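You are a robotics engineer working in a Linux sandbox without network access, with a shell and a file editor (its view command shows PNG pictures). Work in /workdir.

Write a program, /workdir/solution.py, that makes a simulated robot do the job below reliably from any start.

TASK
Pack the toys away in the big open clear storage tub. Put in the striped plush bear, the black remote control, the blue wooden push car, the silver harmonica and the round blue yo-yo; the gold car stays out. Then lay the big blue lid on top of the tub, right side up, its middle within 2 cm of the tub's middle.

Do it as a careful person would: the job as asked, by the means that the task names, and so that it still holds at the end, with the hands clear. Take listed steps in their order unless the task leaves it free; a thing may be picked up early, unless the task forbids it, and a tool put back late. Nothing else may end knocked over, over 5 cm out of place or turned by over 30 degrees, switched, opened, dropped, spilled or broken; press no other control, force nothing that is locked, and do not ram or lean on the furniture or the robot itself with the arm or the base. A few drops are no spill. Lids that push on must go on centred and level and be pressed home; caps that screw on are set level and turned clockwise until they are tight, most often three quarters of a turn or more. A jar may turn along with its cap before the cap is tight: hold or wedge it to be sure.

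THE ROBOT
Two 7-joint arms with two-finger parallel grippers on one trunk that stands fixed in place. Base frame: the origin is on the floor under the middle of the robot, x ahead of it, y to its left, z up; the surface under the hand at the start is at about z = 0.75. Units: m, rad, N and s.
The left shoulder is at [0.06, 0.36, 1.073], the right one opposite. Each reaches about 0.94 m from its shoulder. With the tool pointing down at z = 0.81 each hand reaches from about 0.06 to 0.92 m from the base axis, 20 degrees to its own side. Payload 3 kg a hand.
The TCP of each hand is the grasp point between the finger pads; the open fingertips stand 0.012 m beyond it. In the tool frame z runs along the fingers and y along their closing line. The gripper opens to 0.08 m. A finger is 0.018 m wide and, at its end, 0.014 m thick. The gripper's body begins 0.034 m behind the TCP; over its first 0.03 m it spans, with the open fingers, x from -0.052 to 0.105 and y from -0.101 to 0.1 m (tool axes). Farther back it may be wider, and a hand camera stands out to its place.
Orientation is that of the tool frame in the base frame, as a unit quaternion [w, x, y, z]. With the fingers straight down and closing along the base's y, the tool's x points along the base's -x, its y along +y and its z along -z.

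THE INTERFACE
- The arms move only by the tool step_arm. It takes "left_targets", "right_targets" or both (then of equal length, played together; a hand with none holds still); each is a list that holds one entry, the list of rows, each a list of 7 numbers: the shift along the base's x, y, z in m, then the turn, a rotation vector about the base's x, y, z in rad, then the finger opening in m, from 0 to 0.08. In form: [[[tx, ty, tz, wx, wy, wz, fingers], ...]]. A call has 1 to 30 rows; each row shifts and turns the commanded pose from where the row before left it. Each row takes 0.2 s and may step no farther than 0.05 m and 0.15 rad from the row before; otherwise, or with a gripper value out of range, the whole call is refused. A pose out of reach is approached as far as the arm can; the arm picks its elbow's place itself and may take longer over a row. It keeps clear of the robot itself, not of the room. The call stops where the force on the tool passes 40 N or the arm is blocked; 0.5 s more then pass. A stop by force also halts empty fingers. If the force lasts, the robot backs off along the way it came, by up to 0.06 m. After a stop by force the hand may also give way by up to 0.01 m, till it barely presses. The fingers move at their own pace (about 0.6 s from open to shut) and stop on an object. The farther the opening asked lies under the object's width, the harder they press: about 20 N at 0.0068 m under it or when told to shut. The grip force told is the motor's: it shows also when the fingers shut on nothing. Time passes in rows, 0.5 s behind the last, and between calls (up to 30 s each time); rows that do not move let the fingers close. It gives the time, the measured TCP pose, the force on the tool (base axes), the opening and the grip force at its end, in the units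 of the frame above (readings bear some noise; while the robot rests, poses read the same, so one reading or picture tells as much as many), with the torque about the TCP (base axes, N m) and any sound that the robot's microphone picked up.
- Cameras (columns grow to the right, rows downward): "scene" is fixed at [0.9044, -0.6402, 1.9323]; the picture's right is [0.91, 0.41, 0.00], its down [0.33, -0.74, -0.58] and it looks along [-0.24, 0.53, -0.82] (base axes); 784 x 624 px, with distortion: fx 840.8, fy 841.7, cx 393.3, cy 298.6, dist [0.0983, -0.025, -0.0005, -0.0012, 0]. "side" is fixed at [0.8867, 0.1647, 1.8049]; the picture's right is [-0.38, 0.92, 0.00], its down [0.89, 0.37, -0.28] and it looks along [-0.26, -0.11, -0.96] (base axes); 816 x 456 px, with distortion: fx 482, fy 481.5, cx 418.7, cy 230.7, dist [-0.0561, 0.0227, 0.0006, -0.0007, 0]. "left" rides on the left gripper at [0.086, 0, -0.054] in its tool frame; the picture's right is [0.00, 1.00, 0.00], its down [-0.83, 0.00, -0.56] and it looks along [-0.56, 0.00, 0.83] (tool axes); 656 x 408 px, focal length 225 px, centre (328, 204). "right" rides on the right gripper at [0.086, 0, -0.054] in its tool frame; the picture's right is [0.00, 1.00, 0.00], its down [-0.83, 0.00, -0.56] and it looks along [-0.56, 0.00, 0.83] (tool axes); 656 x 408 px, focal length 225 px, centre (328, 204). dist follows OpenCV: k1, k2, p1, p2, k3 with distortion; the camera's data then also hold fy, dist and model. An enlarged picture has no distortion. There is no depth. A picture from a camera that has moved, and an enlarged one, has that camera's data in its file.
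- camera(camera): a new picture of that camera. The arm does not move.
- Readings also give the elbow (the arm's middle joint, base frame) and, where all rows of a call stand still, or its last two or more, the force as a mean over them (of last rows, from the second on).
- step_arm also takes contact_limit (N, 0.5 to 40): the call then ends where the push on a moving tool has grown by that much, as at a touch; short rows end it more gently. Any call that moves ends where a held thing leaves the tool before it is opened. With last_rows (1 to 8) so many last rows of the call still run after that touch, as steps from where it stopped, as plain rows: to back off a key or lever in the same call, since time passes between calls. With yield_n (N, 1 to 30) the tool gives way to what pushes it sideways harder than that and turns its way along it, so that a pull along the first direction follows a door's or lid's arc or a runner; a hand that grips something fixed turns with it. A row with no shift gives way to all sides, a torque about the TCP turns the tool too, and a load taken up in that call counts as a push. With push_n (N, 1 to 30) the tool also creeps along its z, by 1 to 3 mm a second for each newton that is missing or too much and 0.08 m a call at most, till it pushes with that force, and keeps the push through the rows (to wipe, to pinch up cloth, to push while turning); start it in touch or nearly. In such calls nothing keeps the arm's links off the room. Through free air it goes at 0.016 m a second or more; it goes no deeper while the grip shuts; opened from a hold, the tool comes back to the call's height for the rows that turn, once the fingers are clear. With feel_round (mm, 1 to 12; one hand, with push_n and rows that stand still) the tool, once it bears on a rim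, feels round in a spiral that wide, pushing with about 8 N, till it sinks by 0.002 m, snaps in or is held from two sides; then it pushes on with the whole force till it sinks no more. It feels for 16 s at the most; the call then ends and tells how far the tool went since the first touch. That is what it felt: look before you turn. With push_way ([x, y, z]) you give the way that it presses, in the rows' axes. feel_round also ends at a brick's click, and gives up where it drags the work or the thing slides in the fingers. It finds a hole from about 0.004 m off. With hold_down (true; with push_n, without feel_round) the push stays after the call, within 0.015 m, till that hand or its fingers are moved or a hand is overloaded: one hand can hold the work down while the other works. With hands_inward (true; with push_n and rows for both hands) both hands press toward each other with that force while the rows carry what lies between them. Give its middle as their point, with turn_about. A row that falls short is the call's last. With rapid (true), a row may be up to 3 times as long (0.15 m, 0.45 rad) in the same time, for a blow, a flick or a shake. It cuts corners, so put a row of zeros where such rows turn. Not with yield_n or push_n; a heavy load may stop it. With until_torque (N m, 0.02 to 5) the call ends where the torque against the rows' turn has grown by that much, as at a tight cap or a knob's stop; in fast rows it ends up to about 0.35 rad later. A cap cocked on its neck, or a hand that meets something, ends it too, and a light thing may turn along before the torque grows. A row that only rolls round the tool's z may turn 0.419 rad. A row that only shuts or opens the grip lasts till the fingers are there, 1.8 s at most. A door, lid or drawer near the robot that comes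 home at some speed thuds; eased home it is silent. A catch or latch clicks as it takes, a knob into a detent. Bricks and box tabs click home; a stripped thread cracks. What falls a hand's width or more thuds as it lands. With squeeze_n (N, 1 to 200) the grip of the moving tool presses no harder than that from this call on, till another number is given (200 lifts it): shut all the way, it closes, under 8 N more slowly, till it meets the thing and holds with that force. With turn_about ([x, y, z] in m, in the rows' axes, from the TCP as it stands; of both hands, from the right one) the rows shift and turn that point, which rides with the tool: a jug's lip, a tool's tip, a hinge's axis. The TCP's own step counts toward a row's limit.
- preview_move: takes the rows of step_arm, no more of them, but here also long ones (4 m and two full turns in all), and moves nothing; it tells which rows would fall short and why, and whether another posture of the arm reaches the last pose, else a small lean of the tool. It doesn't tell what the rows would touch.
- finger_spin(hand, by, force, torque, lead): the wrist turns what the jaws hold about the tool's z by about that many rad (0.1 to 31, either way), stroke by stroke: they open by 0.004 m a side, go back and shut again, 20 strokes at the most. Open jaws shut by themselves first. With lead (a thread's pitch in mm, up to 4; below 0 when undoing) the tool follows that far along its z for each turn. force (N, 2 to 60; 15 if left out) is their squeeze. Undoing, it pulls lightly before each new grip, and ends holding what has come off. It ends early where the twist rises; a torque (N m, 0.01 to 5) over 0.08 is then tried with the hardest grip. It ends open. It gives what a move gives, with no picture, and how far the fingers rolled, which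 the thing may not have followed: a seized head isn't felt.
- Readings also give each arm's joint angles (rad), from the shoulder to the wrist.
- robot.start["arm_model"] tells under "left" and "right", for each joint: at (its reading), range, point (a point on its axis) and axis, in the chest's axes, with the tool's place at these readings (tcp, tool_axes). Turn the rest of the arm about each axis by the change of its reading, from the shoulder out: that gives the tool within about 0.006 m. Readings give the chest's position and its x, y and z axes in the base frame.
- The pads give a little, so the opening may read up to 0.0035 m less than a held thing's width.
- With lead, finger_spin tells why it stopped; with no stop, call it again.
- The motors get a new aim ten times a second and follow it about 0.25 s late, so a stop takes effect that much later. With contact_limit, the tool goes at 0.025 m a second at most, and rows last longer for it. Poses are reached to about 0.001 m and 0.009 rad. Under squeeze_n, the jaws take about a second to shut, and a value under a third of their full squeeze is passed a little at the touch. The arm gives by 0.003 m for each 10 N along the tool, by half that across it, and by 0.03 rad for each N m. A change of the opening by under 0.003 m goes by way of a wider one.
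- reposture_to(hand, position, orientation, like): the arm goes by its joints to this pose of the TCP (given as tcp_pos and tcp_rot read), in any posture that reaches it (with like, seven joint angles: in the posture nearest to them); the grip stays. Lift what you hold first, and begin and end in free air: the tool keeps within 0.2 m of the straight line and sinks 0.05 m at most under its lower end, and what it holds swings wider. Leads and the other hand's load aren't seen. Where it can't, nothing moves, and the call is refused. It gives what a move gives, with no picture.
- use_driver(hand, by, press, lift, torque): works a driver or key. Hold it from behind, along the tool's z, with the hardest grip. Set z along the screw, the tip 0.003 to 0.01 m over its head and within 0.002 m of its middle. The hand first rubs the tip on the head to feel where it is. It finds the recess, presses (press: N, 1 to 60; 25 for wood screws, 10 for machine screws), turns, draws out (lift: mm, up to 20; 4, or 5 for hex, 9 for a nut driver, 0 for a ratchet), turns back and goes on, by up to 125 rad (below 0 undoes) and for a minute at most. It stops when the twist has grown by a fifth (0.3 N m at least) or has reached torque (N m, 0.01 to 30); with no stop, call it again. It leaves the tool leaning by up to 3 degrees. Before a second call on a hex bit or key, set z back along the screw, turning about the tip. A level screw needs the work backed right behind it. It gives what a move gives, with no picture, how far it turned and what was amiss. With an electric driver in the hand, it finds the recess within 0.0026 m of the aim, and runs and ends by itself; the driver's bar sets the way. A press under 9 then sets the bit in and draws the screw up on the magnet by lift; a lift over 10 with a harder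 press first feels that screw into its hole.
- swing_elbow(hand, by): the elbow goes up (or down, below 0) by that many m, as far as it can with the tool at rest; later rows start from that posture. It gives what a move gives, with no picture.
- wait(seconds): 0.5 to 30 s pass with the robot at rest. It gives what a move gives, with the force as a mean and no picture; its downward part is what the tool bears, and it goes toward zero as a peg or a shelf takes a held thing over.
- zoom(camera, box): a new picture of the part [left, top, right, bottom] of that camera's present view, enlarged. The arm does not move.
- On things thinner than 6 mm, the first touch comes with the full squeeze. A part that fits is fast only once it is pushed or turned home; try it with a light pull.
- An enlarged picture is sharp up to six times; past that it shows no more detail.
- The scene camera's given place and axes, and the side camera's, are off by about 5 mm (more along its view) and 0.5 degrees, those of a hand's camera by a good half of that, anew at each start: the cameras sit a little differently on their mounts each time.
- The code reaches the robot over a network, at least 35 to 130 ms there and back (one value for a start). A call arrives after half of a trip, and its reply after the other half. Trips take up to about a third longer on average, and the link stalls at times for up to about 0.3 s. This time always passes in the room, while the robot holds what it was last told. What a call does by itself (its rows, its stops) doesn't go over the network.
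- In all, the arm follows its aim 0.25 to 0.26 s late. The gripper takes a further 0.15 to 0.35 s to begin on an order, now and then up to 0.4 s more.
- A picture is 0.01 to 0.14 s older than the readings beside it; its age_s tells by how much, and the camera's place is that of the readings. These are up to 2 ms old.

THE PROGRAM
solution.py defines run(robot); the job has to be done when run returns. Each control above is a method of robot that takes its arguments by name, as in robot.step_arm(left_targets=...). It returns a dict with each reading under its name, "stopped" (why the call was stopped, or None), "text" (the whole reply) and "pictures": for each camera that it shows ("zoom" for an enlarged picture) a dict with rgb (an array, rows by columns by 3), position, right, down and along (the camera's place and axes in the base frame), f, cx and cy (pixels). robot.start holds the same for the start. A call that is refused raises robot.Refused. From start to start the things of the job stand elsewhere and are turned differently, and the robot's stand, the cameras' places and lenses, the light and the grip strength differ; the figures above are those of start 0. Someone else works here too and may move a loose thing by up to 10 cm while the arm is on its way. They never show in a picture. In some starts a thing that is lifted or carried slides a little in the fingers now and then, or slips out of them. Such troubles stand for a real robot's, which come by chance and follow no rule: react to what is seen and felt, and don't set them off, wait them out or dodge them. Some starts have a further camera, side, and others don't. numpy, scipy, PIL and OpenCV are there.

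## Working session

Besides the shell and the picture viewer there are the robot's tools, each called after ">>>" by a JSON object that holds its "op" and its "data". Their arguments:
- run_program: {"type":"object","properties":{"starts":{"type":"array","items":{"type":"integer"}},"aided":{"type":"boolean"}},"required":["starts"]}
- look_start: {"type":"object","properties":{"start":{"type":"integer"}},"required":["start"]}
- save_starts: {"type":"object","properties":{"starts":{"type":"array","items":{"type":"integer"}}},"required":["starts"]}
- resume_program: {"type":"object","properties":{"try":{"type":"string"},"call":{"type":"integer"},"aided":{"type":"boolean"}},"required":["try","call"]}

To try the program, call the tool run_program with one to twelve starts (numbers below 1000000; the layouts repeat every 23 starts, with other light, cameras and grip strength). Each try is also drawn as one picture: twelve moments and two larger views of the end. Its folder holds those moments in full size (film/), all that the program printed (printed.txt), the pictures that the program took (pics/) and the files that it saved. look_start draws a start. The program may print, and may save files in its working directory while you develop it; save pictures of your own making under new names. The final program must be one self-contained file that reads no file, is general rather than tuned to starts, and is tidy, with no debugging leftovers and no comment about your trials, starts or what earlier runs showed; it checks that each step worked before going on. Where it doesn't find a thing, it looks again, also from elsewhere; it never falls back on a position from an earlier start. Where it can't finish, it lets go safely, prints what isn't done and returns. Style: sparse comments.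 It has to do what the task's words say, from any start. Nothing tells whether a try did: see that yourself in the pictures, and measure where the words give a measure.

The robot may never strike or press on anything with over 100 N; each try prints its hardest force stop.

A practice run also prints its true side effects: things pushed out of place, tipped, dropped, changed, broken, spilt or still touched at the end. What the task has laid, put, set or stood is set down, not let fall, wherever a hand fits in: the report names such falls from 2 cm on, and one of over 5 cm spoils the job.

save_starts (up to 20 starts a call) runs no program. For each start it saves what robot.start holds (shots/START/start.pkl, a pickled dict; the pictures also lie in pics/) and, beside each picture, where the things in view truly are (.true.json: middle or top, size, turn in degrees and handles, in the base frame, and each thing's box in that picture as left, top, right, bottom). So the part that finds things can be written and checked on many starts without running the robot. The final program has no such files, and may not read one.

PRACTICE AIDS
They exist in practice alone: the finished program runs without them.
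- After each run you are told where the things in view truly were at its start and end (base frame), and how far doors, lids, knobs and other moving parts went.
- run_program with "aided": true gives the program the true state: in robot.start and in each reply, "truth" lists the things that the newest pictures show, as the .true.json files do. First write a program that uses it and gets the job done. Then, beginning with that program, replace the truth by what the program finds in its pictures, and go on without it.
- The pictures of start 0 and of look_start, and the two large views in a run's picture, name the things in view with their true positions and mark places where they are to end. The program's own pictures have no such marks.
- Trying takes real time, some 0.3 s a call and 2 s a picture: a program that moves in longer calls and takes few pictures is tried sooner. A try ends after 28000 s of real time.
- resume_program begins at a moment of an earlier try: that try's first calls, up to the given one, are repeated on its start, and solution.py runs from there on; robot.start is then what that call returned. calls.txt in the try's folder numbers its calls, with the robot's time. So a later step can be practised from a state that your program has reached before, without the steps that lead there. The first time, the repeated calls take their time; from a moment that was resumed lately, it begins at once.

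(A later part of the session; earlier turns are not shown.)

```bash
cd /workdir && cat src/c_plan.py; cat dev/e10.py; cat dev/brief.sh
```

```text
# ---------------------------------------------------------------- planning

CELL = 0.002
CORNER = np.array([0.0, -1.0])
GRID = np.stack(np.meshgrid(np.arange(680), np.arange(1000), indexing="ij"), -1) * CELL + CORNER


def disc(radius):
    return cv2.getStructuringElement(cv2.MORPH_ELLIPSE, (2 * int(round(radius)) + 1,) * 2)


def squircle_norm(pose, points, power=3.08):
    local = (points - pose[:2, 3]) @ pose[:2, :2]
    return (np.abs(local) ** power).sum(-1) ** (1 / power)


class Relief:
    """Heights over the table on a fine grid; all that is under a height counts as solid."""

    def __init__(self, z=None):
        self.z = np.zeros(GRID.shape[:2], np.float32) if z is None else z.astype(np.float32)

    def __or__(self, other):
        return Relief(np.maximum(self.z, other.z))

    def index(self, points):
        cells = np.rint((points[..., :2] - CORNER) / CELL).astype(np.int32)
        return cells[..., 0] * self.z.shape[1] + cells[..., 1]

    def at(self, points):
        return self.z.take(self.index(points), mode="clip")

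    def with_thing(self, thing):
        points = apply(thing.pose, thing.shape.skin)
        z = np.zeros_like(self.z)
        np.maximum.at(z.reshape(-1), self.index(points) % z.size, points[:, 2] - TABLE)
        return self | Relief(cv2.morphologyEx(z, cv2.MORPH_CLOSE, disc(2)))

    def with_tub(self, tub):
        i, j = ((tub[:2, 3] - CORNER) / CELL).astype(int)
        window = np.s_[max(0, i - 80):i + 80, max(0, j - 80):j + 80]
        norm = squircle_norm(tub, GRID[window])
        z = np.zeros_like(self.z)
        z[window] = np.clip((norm - TUB_WALL) / TUB_TAPER, TUB_FLOOR, TUB_HEIGHT) * (norm < TUB_RIM + 0.003)
        return self | Relief(z)

    def grown(self, margin):
        return Relief(cv2.dilate(self.z, disc(margin / CELL)))

    def overlap(self, points):
        """How far the deepest of these points lies under the relief."""
        return (self.at(points) + TABLE - points[:, 2]).max()

    def sweep(self, points, move):
        return max(self.overlap(points + part * move * (1, 1, 0)) for part in np.linspace(0.07, 1, 14))

    def hurdle(self, points, move):
        """How far the points that are clear now must rise to stay clear along this level move."""
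        return self.sweep(points[self.at(points) + TABLE < points[:, 2] + 0.001], move)

    def landing(self, offsets, spots):
        """The height at which a cloud of points, lowered at each spot, first touches."""
        index = self.index(spots)[:, None] + self.index(offsets[:, :2] + CORNER)
        return (self.z.take(index, mode="clip") - offsets[:, 2].astype(np.float32)).max(1)


@dataclass
class Grasp:
    side: str
    tool: np.ndarray
    held: np.ndarray
    grip: Grip
    opening: float
    cost: float


@dataclass
class Stow:
    tool: np.ndarray
    rest: np.ndarray
    fall: float
    cost: float


# The arm picks its own posture, so the forearm may hang this much lower than reckoned.
SAG = 0.02


def forearm_skin(side, tool):
    """Points round the wrist joint and the forearm, which holds it from the inner side."""
    wrist = wrist_of(side, tool, 0.2)
    inward = SIDES[side] * unit(np.cross(wrist - tool[:3, 3], tool[:3, 2]))
    back = SHOULDER[side] + 0.2 * UP - wrist
    back = unit(back - inward * (back @ inward))
    frame = shift(*wrist)
    frame[:3, :3] = np.column_stack([back, np.cross(inward, back), inward])
    rings = [squircle(radius, z, 24, 2) for z, radius in zip(np.linspace(-0.055, 0.125, 10), [0.04] + [0.05] * 8 + [0.035])]
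    rings += [squircle(0.047, d, 24, 2)[:, ::-1] + (0, 0, 0.08 - 0.35 * d) for d in np.arange(0.02, 0.24, 0.015)]
    return apply(frame, np.vstack(rings))


def repeats(tool, tried):
    return sum(gap(tool, old) < 0.012 and np.abs(tool - old)[:3, :3].max() < 0.2 for old in tried)


def approaches(toy, thing):
    """The reachable tool poses for each grip, with how the thing then sits in the hand and a cost for leaning."""
    shape = thing.shape
    turns = np.arange(0, 360, 10) if shape.round else (0, 180)
    rolls = (0, 8, -8) if shape.round else (0, 8, -8, 16, -16, 24, -24)
    skews = (0,) if shape.round or toy.soft else (0, 15, -15)
    pitches = [0] + [s * pitch for pitch in (8, 16, 24, 30, 34, 38, 42, 46) for s in (1, -1)]
    for half_turn, roll, skew, pitch in product(turns, rolls, skews, pitches):
        lying = thing.pose @ turn(z=half_turn * DEG) if shape.round else thing.pose
        pitched = turn(y=pitch * DEG) @ DOWN
        attitude = turn(z=skew * DEG) @ turn(x=roll * DEG) @ pitched
        cost = abs(pitch) / 16 + abs(roll) / (16 if toy.soft else 5) + abs(skew) / 5
        sides = list(SIDES)
        for grip in shape.grips:
            square = shift(grip.x, grip.y, grip.z) @ turn(z=0 if shape.round else grip.angle + half_turn * DEG)
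            tool = lying @ square @ attitude
            for side in [side for side in sides if reachable(side, tool)]:
                # A hard thing squares itself to the pads as they shut.
                held = np.linalg.inv(square @ (attitude if toy.soft else pitched))
                yield Grasp(side, tool, held, grip, OPEN, cost + grip.risk + 0.6 * (not reachable(side, tool, 0.006)))
                if shape.round:
                    sides.remove(side)


def grasps(toy, thing, others, tried):
    """The ways to grip a thing from above, the plainest and roomiest first."""
    own = Relief().with_thing(thing)
    tight, roomy = others.grown(0.003), others.grown(0.012)
    sole = apply(thing.pose, thing.shape.sole)
    wedged = max(0, tight.overlap(sole))
    found = []
    for grasp in approaches(toy, thing):
        options = []
        for slack, slack_cost in ((0.024, 0.0), (0.012, 0.7)):
            opening = min(OPEN, grasp.grip.width + slack)
            hand = apply(grasp.tool, hand_skin(opening))
            if own.overlap(hand) <= (0.012 if toy.soft else -0.001) and hand[:, 2].min() > TABLE + 0.002:
                squeeze = 600 * max(0, tight.overlap(hand) + 0.002) + min(1, 100 * max(0, roomy.overlap(hand) + 0.003))
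                options.append((slack_cost + squeeze, opening))
        if options:
            cost, opening = min(options)
            squared = np.c_[apply(grasp.tool @ grasp.held, thing.shape.sole)[:, :2], sole[:, 2]]
            cost += 300 * max(0, tight.overlap(squared) - wedged)
            graze = roomy.overlap(forearm_skin(grasp.side, grasp.tool))
            cost += 600 * max(0, graze) + 200 * max(0, graze + SAG / 2) + repeats(grasp.tool, tried)
            found.append(replace(grasp, opening=opening, cost=grasp.cost + cost))
    return sorted(found, key=lambda grasp: grasp.cost)


def release_opening(toy, grip):
    return min(OPEN, grip.width + (0.008 if toy.soft else 0.007))


def berth_frames(tub, packed):
    """The turns and mirrorings of the packing pattern that best agree with what is in the tub."""
    frames = [tub @ turn(z=k * np.pi / 2) @ np.diag([mirror, 1.0, 1.0, 1.0])
              for k, mirror in product(range(4), (1, -1))]
    misfit = np.array([sum(gap(frame @ shift(*toy.berth), thing.pose) for toy, thing in packed.items())
                       for frame in frames])
    return [frame for frame, off in zip(frames, misfit) if off < misfit.min() + 0.02]


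class Packer:
    """Finds where a held toy can be set down in the tub: low, steady, and with room for the hand."""

    def __init__(self, tub, packed, margin=0.0):
        self.tub = tub
        self.frames = berth_frames(tub, packed)
        walls, hard, soft = Relief().with_tub(tub), Relief(), Relief()
        for toy, thing in packed.items():
            if toy.soft:
                soft = soft.with_thing(thing)
            else:
                hard = hard.with_thing(thing)
        self.ground = walls | hard | soft
        self.padded = walls.grown(0.004 + margin) | hard.grown(0.002 + margin / 2) | soft
        steps = np.arange(-0.072, 0.073, 0.004)
        spots = np.stack(np.meshgrid(steps, steps), -1).reshape(-1, 2) + np.rint(tub[:2, 3] / CELL) * CELL
        self.spots = spots[squircle_norm(tub, spots) < 0.072]

    def best(self, toy, shape, grasp):
        stow = self.search(toy, shape, grasp, 0.022, 30 if shape.round else 90)
        if stow is None or stow.cost > 0.04:
            other = self.search(toy, shape, grasp, 1.0, 22.5)
            if other is not None and (stow is None or other.cost < stow.cost):
                stow = other
        return stow

    def search(self, toy, shape, grasp, stray, yaw_step):
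        hand = hand_skin(release_opening(toy, grasp.grip))
        to_tool = shift(*-shape.middle) @ np.linalg.inv(grasp.held)
        rolls = (0, 15, -15, 24, -24, 30, -30, 36, -36) if toy.soft else (0, 7, -7, 14, -14)
        pitches = (0, 10, -10, 20, -20, 30, -30) if shape.round else (0, 8, -8)
        quarters = [(shape.sole[:, 0] * a > 0.004) & (shape.sole[:, 1] * b > 0.003)
                    for a, b in product((1, -1), repeat=2)]
        bed = self.ground if toy.soft else self.padded
        pull = 1.5 if toy.soft else 0.5
        best = None
        for yaw in yaw_of(self.tub) + np.arange(0, 360, yaw_step) * DEG:
            off = np.min([np.linalg.norm(self.spots - (frame @ shift(*toy.berth))[:2, 3], axis=1)
                          + (0 if shape.round else 0.04 * abs(wrap(yaw - yaw_of(frame), np.pi)))
                          for frame in self.frames], 0)
            spots, off = self.spots[off < stray], off[off < stray]
            if not len(spots):
                continue
            sole = apply(turn(z=yaw), shape.sole)
            props = np.array([self.ground.landing(sole[quarter], spots) for quarter in quarters])
            rest, wobble = props.mean(0), np.ptp(props, axis=0)
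            top = props.max(0) + shape.height + 0.3 * wobble
            base = 0.3 * rest + 0.5 * wobble + pull * off + 10 * np.maximum(0, top - HEADROOM)
            for roll, pitch in product(rolls, pitches):
                tilt_cost = (abs(roll) * (0.2 if toy.soft else 1) + abs(pitch)) * 0.0003
                keep = np.flatnonzero(base + tilt_cost < (best.cost if best else 1.0))
                if not len(keep):
                    continue
                attitude = turn(z=yaw) @ turn(y=pitch * DEG) @ turn(x=roll * DEG)
                cloud = apply(attitude @ to_tool, hand)
                cloud = cloud[cloud[:, 2] < TUB_HEIGHT - shape.middle[2]]
                height = np.maximum(self.padded.landing(cloud, spots[keep]) + 0.001,
                                    bed.landing(apply(attitude, shape.sole - shape.middle), spots[keep]))
                fall = np.maximum(0, height - shape.middle[2] - rest[keep])
                cost = base[keep] + tilt_cost + fall + 2 * np.maximum(0, fall - 0.015)
                for i in np.argsort(cost)[:6]:
                    if best and cost[i] >= best.cost:
                        break
                    tool = shift(*spots[keep[i]], TABLE + height[i]) @ attitude @ to_tool
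                    if (reachable(grasp.side, tool, 0.006) and reachable(grasp.side, shift(z=0.17) @ tool, 0.003)
                            and self.padded.overlap(forearm_skin(grasp.side, tool)) < -SAG):
                        best = Stow(tool, on_table(*spots[keep[i]], yaw, rest[keep[i]]), fall[i], cost[i])
                        break
        return best


def plan_stow(toy, thing, options, packer):
    """The grasp that gives the best pick and set-down together, with that set-down."""
    best, stows = None, {}
    for grasp in options:
        if (best and grasp.cost > best[0] - 0.3) or len(stows) >= 24:
            break
        key = (grasp.side, np.round(grasp.held, 3).tobytes())
        if grasp.grip.risk or key in stows:
            continue
        stow = stows[key] = packer.best(toy, thing.shape, grasp)
        if stow and (best is None or grasp.cost + 100 * stow.cost < best[0]):
            best = (grasp.cost + 100 * stow.cost, grasp, stow)
    return best and best[1:]


def plan_draw(thing, options, others, tub):
    """A grasp, a free place that is easier to pick from, and the lift needed on the way there."""
    sole = apply(thing.pose, thing.shape.sole) - thing.pose[:3, 3]
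    spots = GRID[::5, ::5].reshape(-1, 2)
    way = np.linalg.norm(spots - thing.pose[:2, 3], axis=1)
    spots, way = spots[way < 0.3], way[way < 0.3]
    near = others.grown(0.012)
    cost = 4 * way + 1000 * near.landing(sole, spots) + 30 * others.grown(0.034).landing(sole, spots)
    cost += 30 * np.maximum(0, 0.245 - squircle_norm(tub, spots)) + 100 * (spots[:, 0] < 0.42)
    stretch = {side: np.linalg.norm(spots - SHOULDER[side][:2], axis=1) for side in SIDES}
    packers = [side for side in SIDES if np.linalg.norm(tub[:2, 3] - SHOULDER[side][:2]) < 0.78] or SIDES
    cost += 40 * np.maximum(0, np.min([stretch[side] for side in packers], 0) - 0.775)
    ranked = np.argsort(cost)[:np.count_nonzero(cost < 8)]
    sector = np.arctan2(*(spots - thing.pose[:2, 3]).T) // (15 * DEG) + 100 * np.digitize(way, (0.02, 0.05, 0.09, 0.15))
    choice = ranked[np.sort(np.unique(sector[ranked], return_index=True)[1])]
    best = None
    for grasp in options[:12]:
        body = np.vstack([apply(grasp.tool, hand_skin(grasp.opening)), sole + thing.pose[:3, 3]])
        before = forearm_skin(grasp.side, grasp.tool)
        for i in choice:
            if best and grasp.cost + cost[i] > best[0]:
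                break
            move = np.append(spots[i] - thing.pose[:2, 3], TABLE - thing.pose[2, 3])
            tool = shift(*move) @ grasp.tool
            if not reachable(grasp.side, tool):
                continue
            after = forearm_skin(grasp.side, tool)
            clash = max(0, near.overlap(apply(tool, hand_skin(grasp.opening))), near.overlap(after) + SAG)
            hurdle = max(near.hurdle(body, move), others.hurdle(body, move))
            for relief in (near, others):
                graze = relief.sweep(np.vstack([before, after - move]), move)
                if graze > relief.overlap(before) + 0.003:
                    hurdle = max(hurdle, graze + SAG)
            lift = 0.0015 if hurdle < 0.001 else hurdle + 0.015 / (1 + grasp.grip.risk)
            total = grasp.cost + cost[i] + 600 * clash + (10 + 8 * grasp.grip.risk ** 2) * lift
            if lift < 0.14 and (best is None or total < best[0]):
                best = (total, grasp, move, lift)
    return best and best[1:]


def plan_lid(lid, tub, others, tried):
    """A grasp on the lid's bead, and the lid's pose on the tub."""
    near = others.grown(0.012)
    grip, opening = Grip(0.0, 0.017, 0.016, y=LID_BEAD), 0.04
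    plans = []
    for side, edge, half_turn, quarter, pitch in product(SIDES, range(4), (0, np.pi), range(4), (0, 0.2, -0.2, 0.4, -0.4)):
        pinch = turn(z=edge * np.pi / 2) @ shift(0, grip.y, grip.z + 0.006 * abs(pitch)) @ turn(z=half_turn) @ turn(y=pitch) @ DOWN
        seat = shift(z=LID_SEAT) @ turn(z=quarter * np.pi / 2)
        goal = tub @ seat
        tools = [lid @ pinch, goal @ pinch]
        if not all(reachable(side, shift(z=dz) @ tool, 0.01) for tool in tools for dz in (0, 0.1)):
            continue
        outer = [SIDES[side] * (tool[1, 3] - thing[1, 3]) / LID_BEAD for tool, thing in zip(tools, (lid, goal))]
        cost = abs(wrap(yaw_of(goal) - yaw_of(lid))) - 0.5 * outer[1] - 0.2 * outer[0] + repeats(tools[0], tried)
        cost += 0.2 * sum(abs(lean_and_yaw(side, tool)[2]) for tool in tools)
        cost += 5 * abs(pitch) + 20 * (1 + tools[0][2, 2])
        cost += 600 * max(0, near.overlap(apply(tools[0], hand_skin(opening))), near.overlap(forearm_skin(side, tools[0])) + SAG)
        plans.append((Grasp(side, tools[0], np.linalg.inv(pinch), grip, opening, cost), seat))
    if not plans:
        raise Halt("no hand reaches both the lid and the tub")
    return min(plans, key=lambda plan: plan[0].cost)


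def _run(robot):
    job = Job(robot); w, arms = job.world, job.arms
    undone = job.undone; job.undone = lambda: [i for i in undone() if i is LID]
    w.survey(); rng = np.random.default_rng(int(w.tub[0, 3] * 1e6)); home = w.things[LID].pose
    for d in rng.permutation([.07, .12, .16, .21]):
        grasp, seat = plan_lid(w.things[LID].pose, w.tub, w.obstacles(LID), [])
        try:
            grasp = job.take(LID, grasp)
            over = shift(*d * unit((home - w.tub)[:2, 3])) @ w.tub @ seat @ turn(z=rng.uniform(-.3, .3)) @ np.linalg.inv(grasp.held)
            job.carry(LID, at_height(grasp.tool, TRAVEL), at_height(over, TRAVEL), stride=0.02)
            job.let_go(.05)
        except Halt: job.recover()
        w.shoot(grasp.side); t = TRUTH['blue tub lid']; log('DROPPED', d, np.array(t['centre']), t['tilt'])
        job.tries.clear(); job.tried.clear()
        try: job.work()
        except GiveUp: log('GAVE UP'); return
        t = TRUTH['blue tub lid']; log('RESULT', np.array(t['centre']) - TRUTH['clear storage tub']['centre'], t['tilt'], job.tries[LID])
#!/bin/bash
# brief.sh RUN : notable events of each try
for d in /workdir/runs/$1_start*; do echo "== ${d##*_} $(cat $d/printed.txt 2>/dev/null | tr -d '\n' | cut -c1-200)"
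python - $d <<'P'
import sys,re
for l in open(sys.argv[1]+'/log.txt'):
    l=re.sub(' +',' ',l.strip()); show=False
    if re.search('HALT|FAILED|REFUSED|DRAW|track False',l): show=True
    if 'STOP' in l and 'left the tool' not in l: show=True
    m=re.search(r'moved \[(.*)\]',l)
    if m:
        d=[abs(float(x)) for x in m[1].split()]; show=max(d)>.02 or 'gold' in l or ('tub moved' in l and max(d)>.007)
    m=re.search(r'feel left (\S+)',l)
    if m: show=float(m[1])>.0075
    m=re.search(r'TAKE.*cost (\S+)',l)
    if m: show=float(m[1])>7
    if 'survey' in l and not re.match(r'\[2[0-5]/12',l): show=True
    if show: print('  ',re.sub(r'stopped in row (\d+) \(\w+ hand\): ',r'row \1 ',l)[:110])
P
done
```

```bash
cd /workdir && cat src/d_see.py
```

```text
# ---------------------------------------------------------------- cameras

LENS = np.array([0.086, 0.0, -0.054])
LENS_TILT = 34.2 * DEG

# Name, weight, mean and spread of log(R/G), log(B/G) and log brightness against the lit table.
SHADES = (("wood", 6, (0.32, -1.15, -0.3), (0.045, 0.2, 0.45)),
          ("wood", 2, (0.28, -0.75, -0.3), (0.04, 0.15, 0.4)),
          ("sheen", 0.5, (0.22, -0.46, -0.1), (0.035, 0.08, 0.35)),
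          ("grey", 1.5, (-0.07, 0.03, 0.3), (0.05, 0.055, 0.35)),
          ("azure", 1, (-0.98, 0.44, -0.25), (0.24, 0.055, 0.4)),
          ("azure", 0.6, (-1.25, 0.57, -1.0), (0.3, 0.06, 0.45)),
          ("blue", 1, (-0.4, 0.49, -0.5), (0.12, 0.09, 0.45)),
          ("tan", 1, (0.11, -0.25, 0.1), (0.04, 0.06, 0.42)),
          ("black", 1, (-0.08, 0.08, -1.4), (0.1, 0.11, 0.42)),
          ("dull", 0.5, (0.15, -0.18, -1.0), (0.09, 0.12, 0.45)),
          ("brown", 1, (0.32, -0.26, -0.55), (0.06, 0.07, 0.42)),
          ("orange", 0.3, (0.88, -0.35, -0.6), (0.16, 0.15, 0.6)),
          ("olive", 1, (0.0, -0.47, 0.1), (0.04, 0.1, 0.55)))

# How well each shade speaks for the colour of a part.
PAINTS = {"wood": {"wood": 1, "sheen": 1},
          "azure": {"azure": 1, "blue": 0.8},
          "blue": {"blue": 1, "azure": 0.2, "black": 0.3},
          "tan": {"tan": 1, "dull": 0.7, "sheen": 0.4, "brown": 0.4},
          "black": {"black": 1, "dull": 0.5, "grey": 0.42, "orange": 0.3},
          "black flank": {"black": 1, "dull": 0.85, "brown": 0.8, "orange": 0.5, "sheen": 0.45, "wood": 0.3},
          "orange": {"orange": 1, "brown": 0.4, "dull": 0.3, "black": 0.3, "wood": 0.3},
          "steel": {"grey": 1, "dull": 0.85, "tan": 0.6, "brown": 0.65, "black": 0.55, "sheen": 0.2},
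          "steel flank": {"grey": 0.9, "dull": 0.9, "tan": 0.6, "brown": 0.85, "black": 0.7, "sheen": 0.45, "wood": 0.3},
          "fur": {"brown": 1, "tan": 0.9, "dull": 0.7, "grey": 0.2, "sheen": 0.2},
          "white": {"grey": 1, "tan": 0.5, "olive": 0.3, "dull": 0.3},
          "wool": {"olive": 1, "orange": 0.7, "dull": 0.5, "tan": 0.3}}


def looking_from(x, y, height, heading, slant):
    """The tool pose that puts its camera at this place, slanted from the vertical toward the heading."""
    attitude = turn(z=heading) @ turn(y=LENS_TILT - slant) @ DOWN
    return shift(x, y, TABLE + height) @ attitude @ shift(*-LENS)


def blur(image, sigma):
    return cv2.GaussianBlur(image.astype(np.float32), (0, 0), sigma)


def fill_hull(canvas, pixels, value):
    hull = cv2.convexHull(np.rint(np.clip(pixels, -4000, 4000) * 16).astype(np.int32))
    cv2.fillConvexPoly(canvas, hull, value, cv2.LINE_8, 4)


class View:
    """A picture from a hand's camera; mount is how that camera sits off its given place."""

    def __init__(self, side, picture, opening, mount):
        self.side, self.rgb, self.opening, self.f = side, picture["rgb"], opening, picture["f"]
        self.centre = np.array([picture["cx"], picture["cy"]]) - 0.5
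        self.given = shift(*picture["position"])
        self.given[:3, :3] = np.column_stack([picture[axis] for axis in ("right", "down", "along")])
        self.remount(mount)

    def remount(self, mount):
        self.pose = self.given @ mount
        self.inverse, self.grounds = np.linalg.inv(self.pose), {}
        tool = self.given @ np.linalg.inv(shift(*LENS) @ turn(y=-LENS_TILT) @ turn(z=np.pi / 2))
        self.clear = np.ones(self.rgb.shape[:2], np.float32)
        self.clear[368:] = 0
        for s in (-1, 1):
            slices = [box_skin((0, s * (self.opening + inner + outer) / 2, z), (0.011, (outer - inner) / 2 + 0.001, 0), 1)
                      for z, inner, outer in FINGER + ((-0.04, 0.008, 0.028),)]
            for pair in zip(slices, slices[1:]):
                fill_hull(self.clear, self.project(apply(tool, np.vstack(pair))), 0)

    def depth(self, points):
        return np.maximum(points @ self.inverse[2, :3] + self.inverse[2, 3], 0.005)

    def project(self, points, inverse=None):
        local = apply(self.inverse if inverse is None else inverse, points)
        return self.f * local[..., :2] / np.maximum(local[..., 2:], 0.005) + self.centre

    def ground(self, height):
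        """Where each pixel's ray comes down to this height over the table."""
        if height not in self.grounds:
            columns, rows = np.meshgrid(*((np.arange(n) - c) / self.f for n, c in zip(self.clear.shape[::-1], self.centre)))
            rays = np.dstack([columns, rows, np.ones_like(rows)]) @ self.pose[:3, :3].T
            reach = (self.pose[2, 3] - TABLE - height) / np.maximum(-rays[..., 2:], 0.05)
            self.grounds[height] = (self.pose[:2, 3] + reach * rays[..., :2]).astype(np.float32)
        return self.grounds[height]

    @cached_property
    def paleness(self):
        return np.log(blur(self.rgb.min(2), 0.6) + 25)

    @cached_property
    def paints(self):
        """For each colour, how likely each pixel is to show it."""
        red, green, blue = cv2.split(np.log(blur(self.rgb, 0.8) + 4))
        table = (blue - green < -0.7) & (np.abs(red - green - 0.37) < 0.25)
        warmth, light = 0.0, 4.3
        if table.mean() > 0.03:
            warmth, light = float(np.median((red - green)[table])) - 0.32, float(np.percentile(green[table], 85))
        features = red - green - warmth, blue - green + 0.7 * warmth, green - (light + 4.3) / 2
        odds = {"other": 1.0}
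        for name, weight, means, spreads in SHADES:
            off = sum(np.square((feature - mean) / spread) for feature, mean, spread in zip(features, means, spreads))
            odds[name] = odds.get(name, 0) + weight / float(np.prod(spreads)) / np.square(np.square(np.square(1 + off / 13)))
        total = sum(odds.values())
        return {colour: sum(share * odds[name] for name, share in shades.items()) / total
                for colour, shades in PAINTS.items()}


def sample(image, pixels):
    return cv2.remap(image, np.clip(pixels, -9, 9999).astype(np.float32), None, cv2.INTER_LINEAR)


@dataclass
class Surround:
    """What may hide a thing or be taken for it."""
    things: tuple = ()
    clutter: Relief = None

    def mask(self, view, target=None):
        """The pixels free of the fingers, the tub, the clutter and the things nearer than the target point."""
        clear = view.clear.copy()
        eye = view.pose[:3, 3]
        for thing in self.things:
            points = apply(thing.pose, thing.shape.hull)
            points = points[view.depth(points) > 0.01]
            nearer = target is None or np.linalg.norm(thing.middle - eye) < np.linalg.norm(target - eye)
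            if len(points) > 2 and (nearer or thing.shape in (TUB, LID_SHAPE)):
                fill_hull(clear, view.project(points), 0)
        for height in (0.001, 0.025) if self.clutter else ():
            clear[self.clutter.at(view.ground(height)) > height] = 0
        return clear


# ---------------------------------------------------------------- finding the tub

STEP = 0.004
PLAN = np.stack(np.meshgrid(np.arange(0.14, 1.1, STEP), np.arange(-0.8, 0.8, STEP), indexing="ij"), -1)
TUB_RINGS = np.array([squircle(half, z, 72) for half, z in ((0.1202, 0.1075), (0.0951, 0.0013), (0.0636, 0.0023))])


def from_above(view, height):
    """For each cell of the plan, at this height, its pixel in the view."""
    return view.project(np.dstack([PLAN, np.full(PLAN.shape[:2], TABLE + height)]))


def steepness(view):
    eye = view.pose[:3, 3]
    return 1 / (1 + np.square(PLAN - eye[:2]).sum(2) / (eye[2] - TABLE) ** 2).astype(np.float32)


def stamp(outlines, yaw, reach, filled):
    """Outlines drawn at the plan's scale, as a filter kernel."""
    half = int(reach / STEP) + 1
    kernel = np.zeros((2 * half + 1,) * 2, np.uint8)
    for outline in outlines:
        cells = apply(turn(z=yaw), outline)[:, 1::-1] / STEP + half
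        if filled:
            fill_hull(kernel, cells, 255)
        else:
            cv2.polylines(kernel, [np.rint(cells * 16).astype(np.int32)], True, 255, 1, cv2.LINE_AA, 4)
    return kernel.astype(np.float32) / 255


def spread(image, kernel):
    return cv2.filter2D(image, -1, kernel, borderType=cv2.BORDER_CONSTANT)


def peaks(votes, yaws, count, apart):
    """The poses on the table with the most votes, not too near each other."""
    best, which = votes.max(0), votes.argmax(0)
    for _ in range(count):
        i, j = np.unravel_index(best.argmax(), best.shape)
        if best[i, j] > 0:
            yield on_table(*PLAN[i, j], yaws[which[i, j]])
        cv2.circle(best, (int(j), int(i)), int(apart / STEP), 0, -1)


def guess_tub(views):
    """Places where pale lines match the tub's rim and the rings on its floor."""
    yaws = np.arange(0, 90, 9) * DEG
    votes = 0
    for ring in TUB_RINGS:
        total = seen = 0
        for view in views:
            pixels = from_above(view, ring[0, 2])
            lines = np.minimum(cv2.morphologyEx(sample(view.paleness, pixels), cv2.MORPH_TOPHAT, disc(2)) / 0.15, 1)
            clear = cv2.erode(sample(view.clear, pixels), disc(4))
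            total += (lines - blur(lines, 3)) * clear
            seen += clear
        layer = blur(total / (seen + 0.5), 0.6)
        votes += np.array([spread(layer, stamp([ring], yaw, 0.15, False)) for yaw in yaws])
    return peaks(votes, yaws, 3, 0.02)


def ring_marks(view, clear, tub, reach):
    """Points of the tub's rings, where a pale line was found near each, and the lines' normals.

    Last comes, for each visible point, whether a line was found and whether it is on the rim.
    """
    pixels = view.project(apply(tub, TUB_RINGS))
    normals = (np.roll(pixels, 1, 1) - np.roll(pixels, -1, 1)).reshape(-1, 2)[:, ::-1] * (1, -1)
    normals /= np.linalg.norm(normals, axis=1, keepdims=True) + 1e-9
    points, pixels = TUB_RINGS.reshape(-1, 3), pixels.reshape(-1, 2)
    across = np.arange(-0.02, 0.0201, 0.0005)
    stride = normals * (view.f / view.depth(apply(tub, points)))[:, None]
    lines = pixels[:, None] + across[:, None] * stride[:, None]
    ridge = -gaussian_filter1d(sample(view.paleness, lines).astype(float), 4, order=2, truncate=6) * 16
    best = np.where(np.abs(across) <= reach, ridge * (1 - 0.5 * (across / reach) ** 2), -1).argmax(1)
    before, peak, after = (ridge[np.arange(len(best)), best + k] for k in (-1, 0, 1))
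    visible = sample(clear, lines)[:, np.abs(across) < reach + 0.005].min(1) > 0.99
    found = visible & (peak > 0.02) & (np.abs(across[best]) < reach - 0.0006) & (2 * peak > before + after)
    offset = across[best] + 0.0005 * np.clip((after - before) / (2 * (2 * peak - before - after) + 1e-9), -2, 2)
    return points[found], (pixels + offset[:, None] * stride)[found], normals[found], np.c_[found, points[:, 2] > 0.1][visible]


def fit_tub(views, tub, hiders=(), calibrate=False):
    """Refine the tub's pose, and with calibrate the cameras' mounts; also gives the share of lines found."""
    masks = [Surround(hiders).mask(view) for view in views]
    slack = np.array([0.01, 0.01, 0.1] + ([0.003] * 3 + [0.3 * DEG] * 3) * len(SIDES) * calibrate)
    state = np.zeros(len(slack))

    def poses(state):
        change = state * slack
        mounts = {side: shift(*off[:3]) @ turn(*off[3:]) for side, off in zip(SIDES, change[3:].reshape(-1, 6))}
        return shift(*change[:2]) @ tub @ turn(z=change[2]), mounts

    def errors(state):
        pose, mounts = poses(state)
        misses = [0.3 * state] * 4
        for view, (points, pixels, normals, _) in zip(views, marks):
            inverse = np.linalg.inv(view.given @ mounts[view.side]) if calibrate else None
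            misses.append(((view.project(apply(pose, points), inverse) - pixels) * normals).sum(1))
        return np.concatenate(misses)

    for reach in (0.01, 0.007, 0.004, 0.003):
        marks = [ring_marks(view, mask, poses(state)[0], reach) for view, mask in zip(views, masks)]
        state = least_squares(errors, state, loss="cauchy", f_scale=200 * reach).x
        for view in views if calibrate else ():
            view.remount(poses(state)[1][view.side])
    found, rim = np.vstack([mark[3] for mark in marks]).T
    return *poses(state), max(found[rim].sum() / (rim.sum() + 4), found.sum() / (len(found) + 8))


# ---------------------------------------------------------------- finding toys and lid

def back_to_front(shape, eye):
    main = shape.parts[0]

    def nearness(part):
        if part is main or part.colour in GLOSSY.values():
            return (0 if part is main else -2), 0
        gaps = np.r_[part.low - main.high, main.low - part.high]
        facing = np.r_[eye - main.high, main.low - eye][gaps.argmax()]
        return np.sign(facing), -np.linalg.norm((part.low + part.high) / 2 - eye)

    return sorted(shape.parts, key=nearness)


class Patch:
    """The part of a view round a thing, on which its shape is drawn and compared."""

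    def __init__(self, view, thing, surround):
        self.view = view
        pixels = view.project(apply(thing.pose, thing.shape.hull))
        size = np.array(view.clear.shape[::-1])
        low, high = np.clip(pixels.min(0), 0, size), np.clip(pixels.max(0), 0, size)
        margin = min(70, 4 + 0.03 * view.f / view.depth(thing.middle))
        self.corner, end = (np.clip(edge, 0, size).astype(int) for edge in (low - margin, high + margin))
        self.box = np.s_[self.corner[1]:end[1], self.corner[0]:end[0]]
        detail = 400 if thing.shape is LID_SHAPE else 140
        self.size = np.ceil((end - self.corner) * min(1, detail / np.sqrt(np.prod(end - self.corner)))).astype(int)
        self.scale = self.size / (end - self.corner)
        mask = surround.mask(view, thing.middle)
        rim = np.vstack([apply(shift(*step) @ thing.pose, thing.shape.hull) for step in product((-0.006, 0.006), repeat=2)])
        self.whole = sample(mask, view.project(rim)[None]).mean()
        self.clear = self.cut(mask)
        self.colours = sorted({part.colour for part in thing.shape.parts})
        self.maps = [self.cut(view.paints[colour]) for colour in self.colours]
        # The small orange key tells the remote's ends apart, so it counts more.
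        self.evidence = [(6 * share - 2.4 if colour == "orange" else 2 * share - 1) * self.clear
                         for colour, share in zip(self.colours, self.maps)]
        self.area = self.clear[self.draw(thing.shape.parts, thing.pose) > 0].sum() * (view.depth(thing.middle) > 0.03)

    def cut(self, image):
        return cv2.resize(image[self.box], self.size.tolist(), interpolation=cv2.INTER_AREA)

    def draw(self, parts, pose):
        canvas = np.zeros(self.clear.shape, np.uint8)
        inverse = self.view.inverse @ pose
        for part in parts:
            pixels = (self.view.project(part.hull, inverse) - self.corner + 0.5) * self.scale - 0.5
            pixels -= 0.45 * np.sign(pixels - pixels.mean(0))
            fill_hull(canvas, pixels, 1 + self.colours.index(part.colour))
        return canvas

    def order(self, thing):
        return back_to_front(thing.shape, apply(np.linalg.inv(thing.pose), self.view.pose[:3, 3]))

    def support(self, parts, pose):
        canvas = self.draw(parts, pose)
        return sum(float(evidence[canvas == k].sum()) for k, evidence in enumerate(self.evidence, 1))

    def tally(self, thing):
        """Matching and visible pixels within the thing's outline, then the same for a band round it."""
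        canvas = self.draw(self.order(thing), thing.pose)
        width = max(2, 0.1 * np.sqrt(np.count_nonzero(canvas)))
        band = (cv2.dilate(canvas, disc(width + 1)) > 0) & (cv2.dilate(canvas, disc(1)) == 0)
        inside = sum((share * self.clear)[canvas == k].sum() for k, share in enumerate(self.maps, 1))
        shown = np.bincount(canvas.ravel(), minlength=len(self.maps) + 1)[1:] + 1
        outside = np.average(self.maps, 0, shown) * self.clear
        return np.array([inside, self.clear[canvas > 0].sum(), outside[band].sum(), self.clear[band].sum()])


def climb(score, free, steps):
    state = np.zeros(len(free))
    best = score(state)
    for step in steps:
        for _ in range(8):
            start = state
            for move in np.eye(len(free))[free] * step:
                for trial in (state + move, state - move):
                    if (value := score(trial)) > best:
                        state, best = trial, value
                        break
            if state is start:
                break
            if (value := score(2 * state - start)) > best:
                state, best = 2 * state - start, value
    return state, best


STEPS = (0.006, 0.003, 0.0015, 0.0007)
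FLAT = (0.1, 0.1, 0, 0, 0, 0.1)
LOOSE = (0.03, 0.03, 0.02, 0.012, 0.012, 0.03)


class Matcher:
    """Fits shapes to the views round one place."""

    def __init__(self, views, thing, surround=Surround()):
        patches = sorted((Patch(view, thing, surround) for view in views), key=lambda patch: -patch.area * patch.whole)
        self.patches = [patch for patch in patches[:3] if patch.area > 60]
        self.area = sum(patch.area for patch in self.patches) + 100
        self.whole = max((patch.whole for patch in self.patches if patch.area > self.area / 6), default=0)

    def fit(self, thing, slack, frame=None, steps=STEPS):
        """Slack is how freely it shifts along and turns about the frame's axes; turns count 0.05 m to the radian."""
        frame = shift(*thing.middle) @ turn(z=yaw_of(thing.pose)) if frame is None else frame
        local, slack = np.linalg.inv(frame) @ thing.pose, np.array(slack)
        lever = 0.15 if thing.shape is LID_SHAPE else 0.05
        orders = [patch.order(thing) for patch in self.patches]

        def pose_at(state):
            return frame @ shift(*state[:3]) @ turn(*state[3:] / lever) @ local

        def score(state):
            pose = pose_at(state)
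            support = sum(patch.support(parts, pose) for patch, parts in zip(self.patches, orders))
            return support / self.area - 0.02 * np.sum(np.square(state / (slack + 1e-9)))

        state, best = climb(score, slack > 0, steps)
        return Sighting(thing.shape, pose_at(state), best)

    def fit_any(self, item, thing):
        """The best fit over all ways in which the thing may lie level there."""
        level = shift(*thing.middle[:2], thing.bottom) @ turn(z=yaw_of(thing.pose))
        fits = []
        for shape in item.shapes:
            for angle in range(0, shape.period or 1, 60 if thing.shape.round else 180):
                fit = self.fit(Sighting(shape, level @ turn(z=angle * DEG)), FLAT, steps=STEPS[:3])
                fits.append((fit.score + 0.03 * np.isclose(shape.height, item.shapes[0].height), fit))
        return self.fit(max(fits, key=lambda fit: fit[0])[1], FLAT, steps=STEPS[2:])

    def scored(self, thing):
        """The score is near 1 where the thing's colours fill its outline and end there."""
        inside, area, outside, band = sum((patch.tally(thing) for patch in self.patches), np.array([0, 30, 0, 30]))
        return replace(thing, score=inside / area - outside / band)


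def guess_thing(views, shape, surround, allowed, rest):
    """Places where the colours, seen from above, match the shape's outline."""
    height = rest + 0.6 * shape.height
    colours = {part.colour for part in shape.parts} - {*KEYS, *GLOSSY.values()}
    layers, seen = dict.fromkeys(colours, 0), 0.05
    for view in views:
        pixels = from_above(view, height)
        weight = sample(surround.mask(view, view.pose[:3, 3]), pixels) * steepness(view)
        seen = seen + weight
        for colour in colours:
            layers[colour] = layers[colour] + sample(view.paints[colour], pixels) * weight
    reach = np.linalg.norm(shape.hull[:, :2], axis=1).max() + 0.02
    yaws = np.arange(0, shape.period or 1, 15) * DEG
    votes = []
    for yaw in yaws:
        whole = stamp([shape.hull], yaw, reach, True)
        ring = cv2.dilate(whole, disc(4)) - cv2.dilate(whole, disc(2))
        kernels = {colour: stamp([part.hull for part in shape.parts if part.colour == colour], yaw, reach, True)
                   for colour in colours}
        votes.append(sum(spread(layers[colour] / seen, kernel / kernel.sum() - ring / ring.sum()) * np.sqrt(kernel.sum())
                         for colour, kernel in kernels.items()))
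    return [Sighting(shape, shift(z=rest) @ pose) for pose in peaks(np.array(votes) * allowed, yaws, 4, 0.03)]


def find_thing(views, item, surround, allowed, rests):
    """The best match for a thing that lies about level at one of these heights."""
    found = []
    for shape, rest in product(item.shapes, rests):
        for guess in guess_thing(views, shape, surround, allowed, rest):
            matcher = Matcher(views, guess, surround)
            fit = matcher.scored(matcher.fit(guess, FLAT, steps=STEPS[:3]))
            found.append((fit.score * min(1, matcher.whole + 0.15) + 0.1 * (shape is item.shapes[0]), fit))
    if not found:
        return None
    best = max(found, key=lambda fit: fit[0])[1]
    matcher = Matcher(views, best, surround)
    best = matcher.fit_any(item, best)
    loose = best
    for _ in range(3):
        loose = matcher.fit(loose, LOOSE)
    if loose.score > best.score + 0.06 and loose.middle[2] > TABLE + rests[0] + loose.shape.middle[2] + 0.005:
        best = loose
    return replace(best, score=matcher.scored(best).score * min(1, matcher.whole + 0.25))


def lid_outline(view, clear):
    """The directions in a picture in which the lid's edge is in plain view, and how far out it lies in each."""
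    blob = cv2.morphologyEx((view.paints["azure"] * clear > 0.5).astype(np.uint8), cv2.MORPH_OPEN, disc(2))
    contours = cv2.findContours(blob, cv2.RETR_EXTERNAL, cv2.CHAIN_APPROX_SIMPLE)[0]
    edge = max(contours, key=cv2.contourArea, default=np.zeros((1, 1, 2), int))[:, 0]
    ways = squircle(1, 0, 120, 2)[:, :2]
    tips = edge[(edge @ ways.T).argmax(0)]
    plain = cv2.erode(clear, disc(4), borderValue=0)[tips[:, 1], tips[:, 0]] > 0.5
    return ways[plain], (tips * ways).sum(1)[plain]


def fit_lid(views, lid, hiders):
    """The lid's pose at any tilt, from its outline in several views."""
    views = [patch.view for patch in Matcher(views, lid).patches]
    outlines = [lid_outline(view, Surround(hiders).mask(view)) for view in views]

    def pose_at(state):
        return shift(*lid.pose[:3, 3] + 0.1 * state[:3]) @ turn(*state[3:5]) @ turn(z=state[5])

    def errors(state):
        points = apply(pose_at(state), LID_SHAPE.skin)
        return np.hstack([state[:5]] + [(view.project(points) @ ways.T).max(0) - reach
                                        for view, (ways, reach) in zip(views, outlines)])

    starts = [(0, 0, 0, *tilt, yaw) for tilt in product((-0.3, 0.3), repeat=2) for yaw in (0, np.pi / 4)]
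    fits = [least_squares(errors, start, loss="soft_l1", max_nfev=40) for start in starts]
    lid = Sighting(LID_SHAPE, pose_at(least_squares(errors, min(fits, key=lambda fit: fit.cost).x, loss="cauchy").x))
    return Matcher(views, lid).scored(lid)


def fit_held_lid(view, tool, held):
    """The lid hangs from the fingers, so it can only pivot about them and slip a little."""
    lid = Sighting(LID_SHAPE, tool @ held)
    for _ in range(2):
        matcher = Matcher([view], lid)
        lid = matcher.fit(lid, (0.01, 0.001, 0.003, 0.1, 0.03, 0.02), tool @ shift(z=0.008))
    return matcher.scored(lid)


def novelty(view, earlier, move):
    """Where a view differs from an earlier one from about the same place, with the scene moved so since."""
    ground = np.dstack([view.ground(0.03), np.full(view.clear.shape, TABLE + 0.03)])
    now, then = (np.log(blur(each.rgb, 1) + 15) for each in (view, earlier))
    then = sample(then, earlier.project(apply(np.linalg.inv(move), ground)))
    then += np.median(now - then)
    change = np.maximum(now - cv2.dilate(then, disc(1)), cv2.erode(then, disc(1)) - now).max(2)
    return cv2.morphologyEx(np.clip(change / 0.12, 0, 1), cv2.MORPH_CLOSE, disc(3))


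def map_clutter(views, things=None):
    """The wall and what lies before the table; given the known things, also all else that covers it."""
    seen = bare = np.zeros(PLAN.shape[:2], bool)
    votes = np.zeros((2, *seen.shape))
    for view in views:
        mask = Surround(things or ()).mask(view)
        for vote, height in zip(votes, (0.025, 0)):
            pixels = from_above(view, height)
            clear, wood = cv2.erode(sample(mask, pixels), disc(2)) > 0.99, sample(view.paints["wood"], pixels)
            vote += clear * (0.6 - wood) * steepness(view) ** 2
        seen, bare = seen | clear, bare | clear & (wood > 0.88)
    # Glossy flanks mirror the wood, so the steeper views can outvote a slanting one.
    bare &= votes.min(0) <= 0
    z = np.zeros(seen.shape)
    if things:
        _, labels, sizes, _ = cv2.connectedComponentsWithStats((seen & ~bare).astype(np.uint8), connectivity=4)
        covered = (labels > 0) & (sizes[labels, cv2.CC_STAT_AREA] > 40)
        covered = cv2.dilate(cv2.morphologyEx(covered.astype(np.uint8), cv2.MORPH_CLOSE, disc(3)), disc(1))
        # The broader a thing is, the higher it is taken to be.
        z = covered * np.minimum(0.07, 0.02 + 1.5 * STEP * cv2.distanceTransform(covered, cv2.DIST_L2, 3))
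    table = PLAN[(cv2.morphologyEx(bare.astype(np.uint8), cv2.MORPH_OPEN, disc(3)) > 0) & (np.abs(PLAN[..., 1]) < 0.5), 0]
    z[PLAN[..., 0] < table.min(initial=0.3)] = 0.002
    z[PLAN[..., 0] > table.max(initial=0.9)] = 0.4
    to_plan = np.c_[np.eye(2) * CELL, (CORNER - PLAN[0, 0])[::-1]] / STEP
    flags = cv2.INTER_NEAREST | cv2.WARP_INVERSE_MAP
    return Relief(cv2.warpAffine(z.astype(np.float32), to_plan, GRID.shape[1::-1], flags=flags, borderMode=cv2.BORDER_REPLICATE))
```

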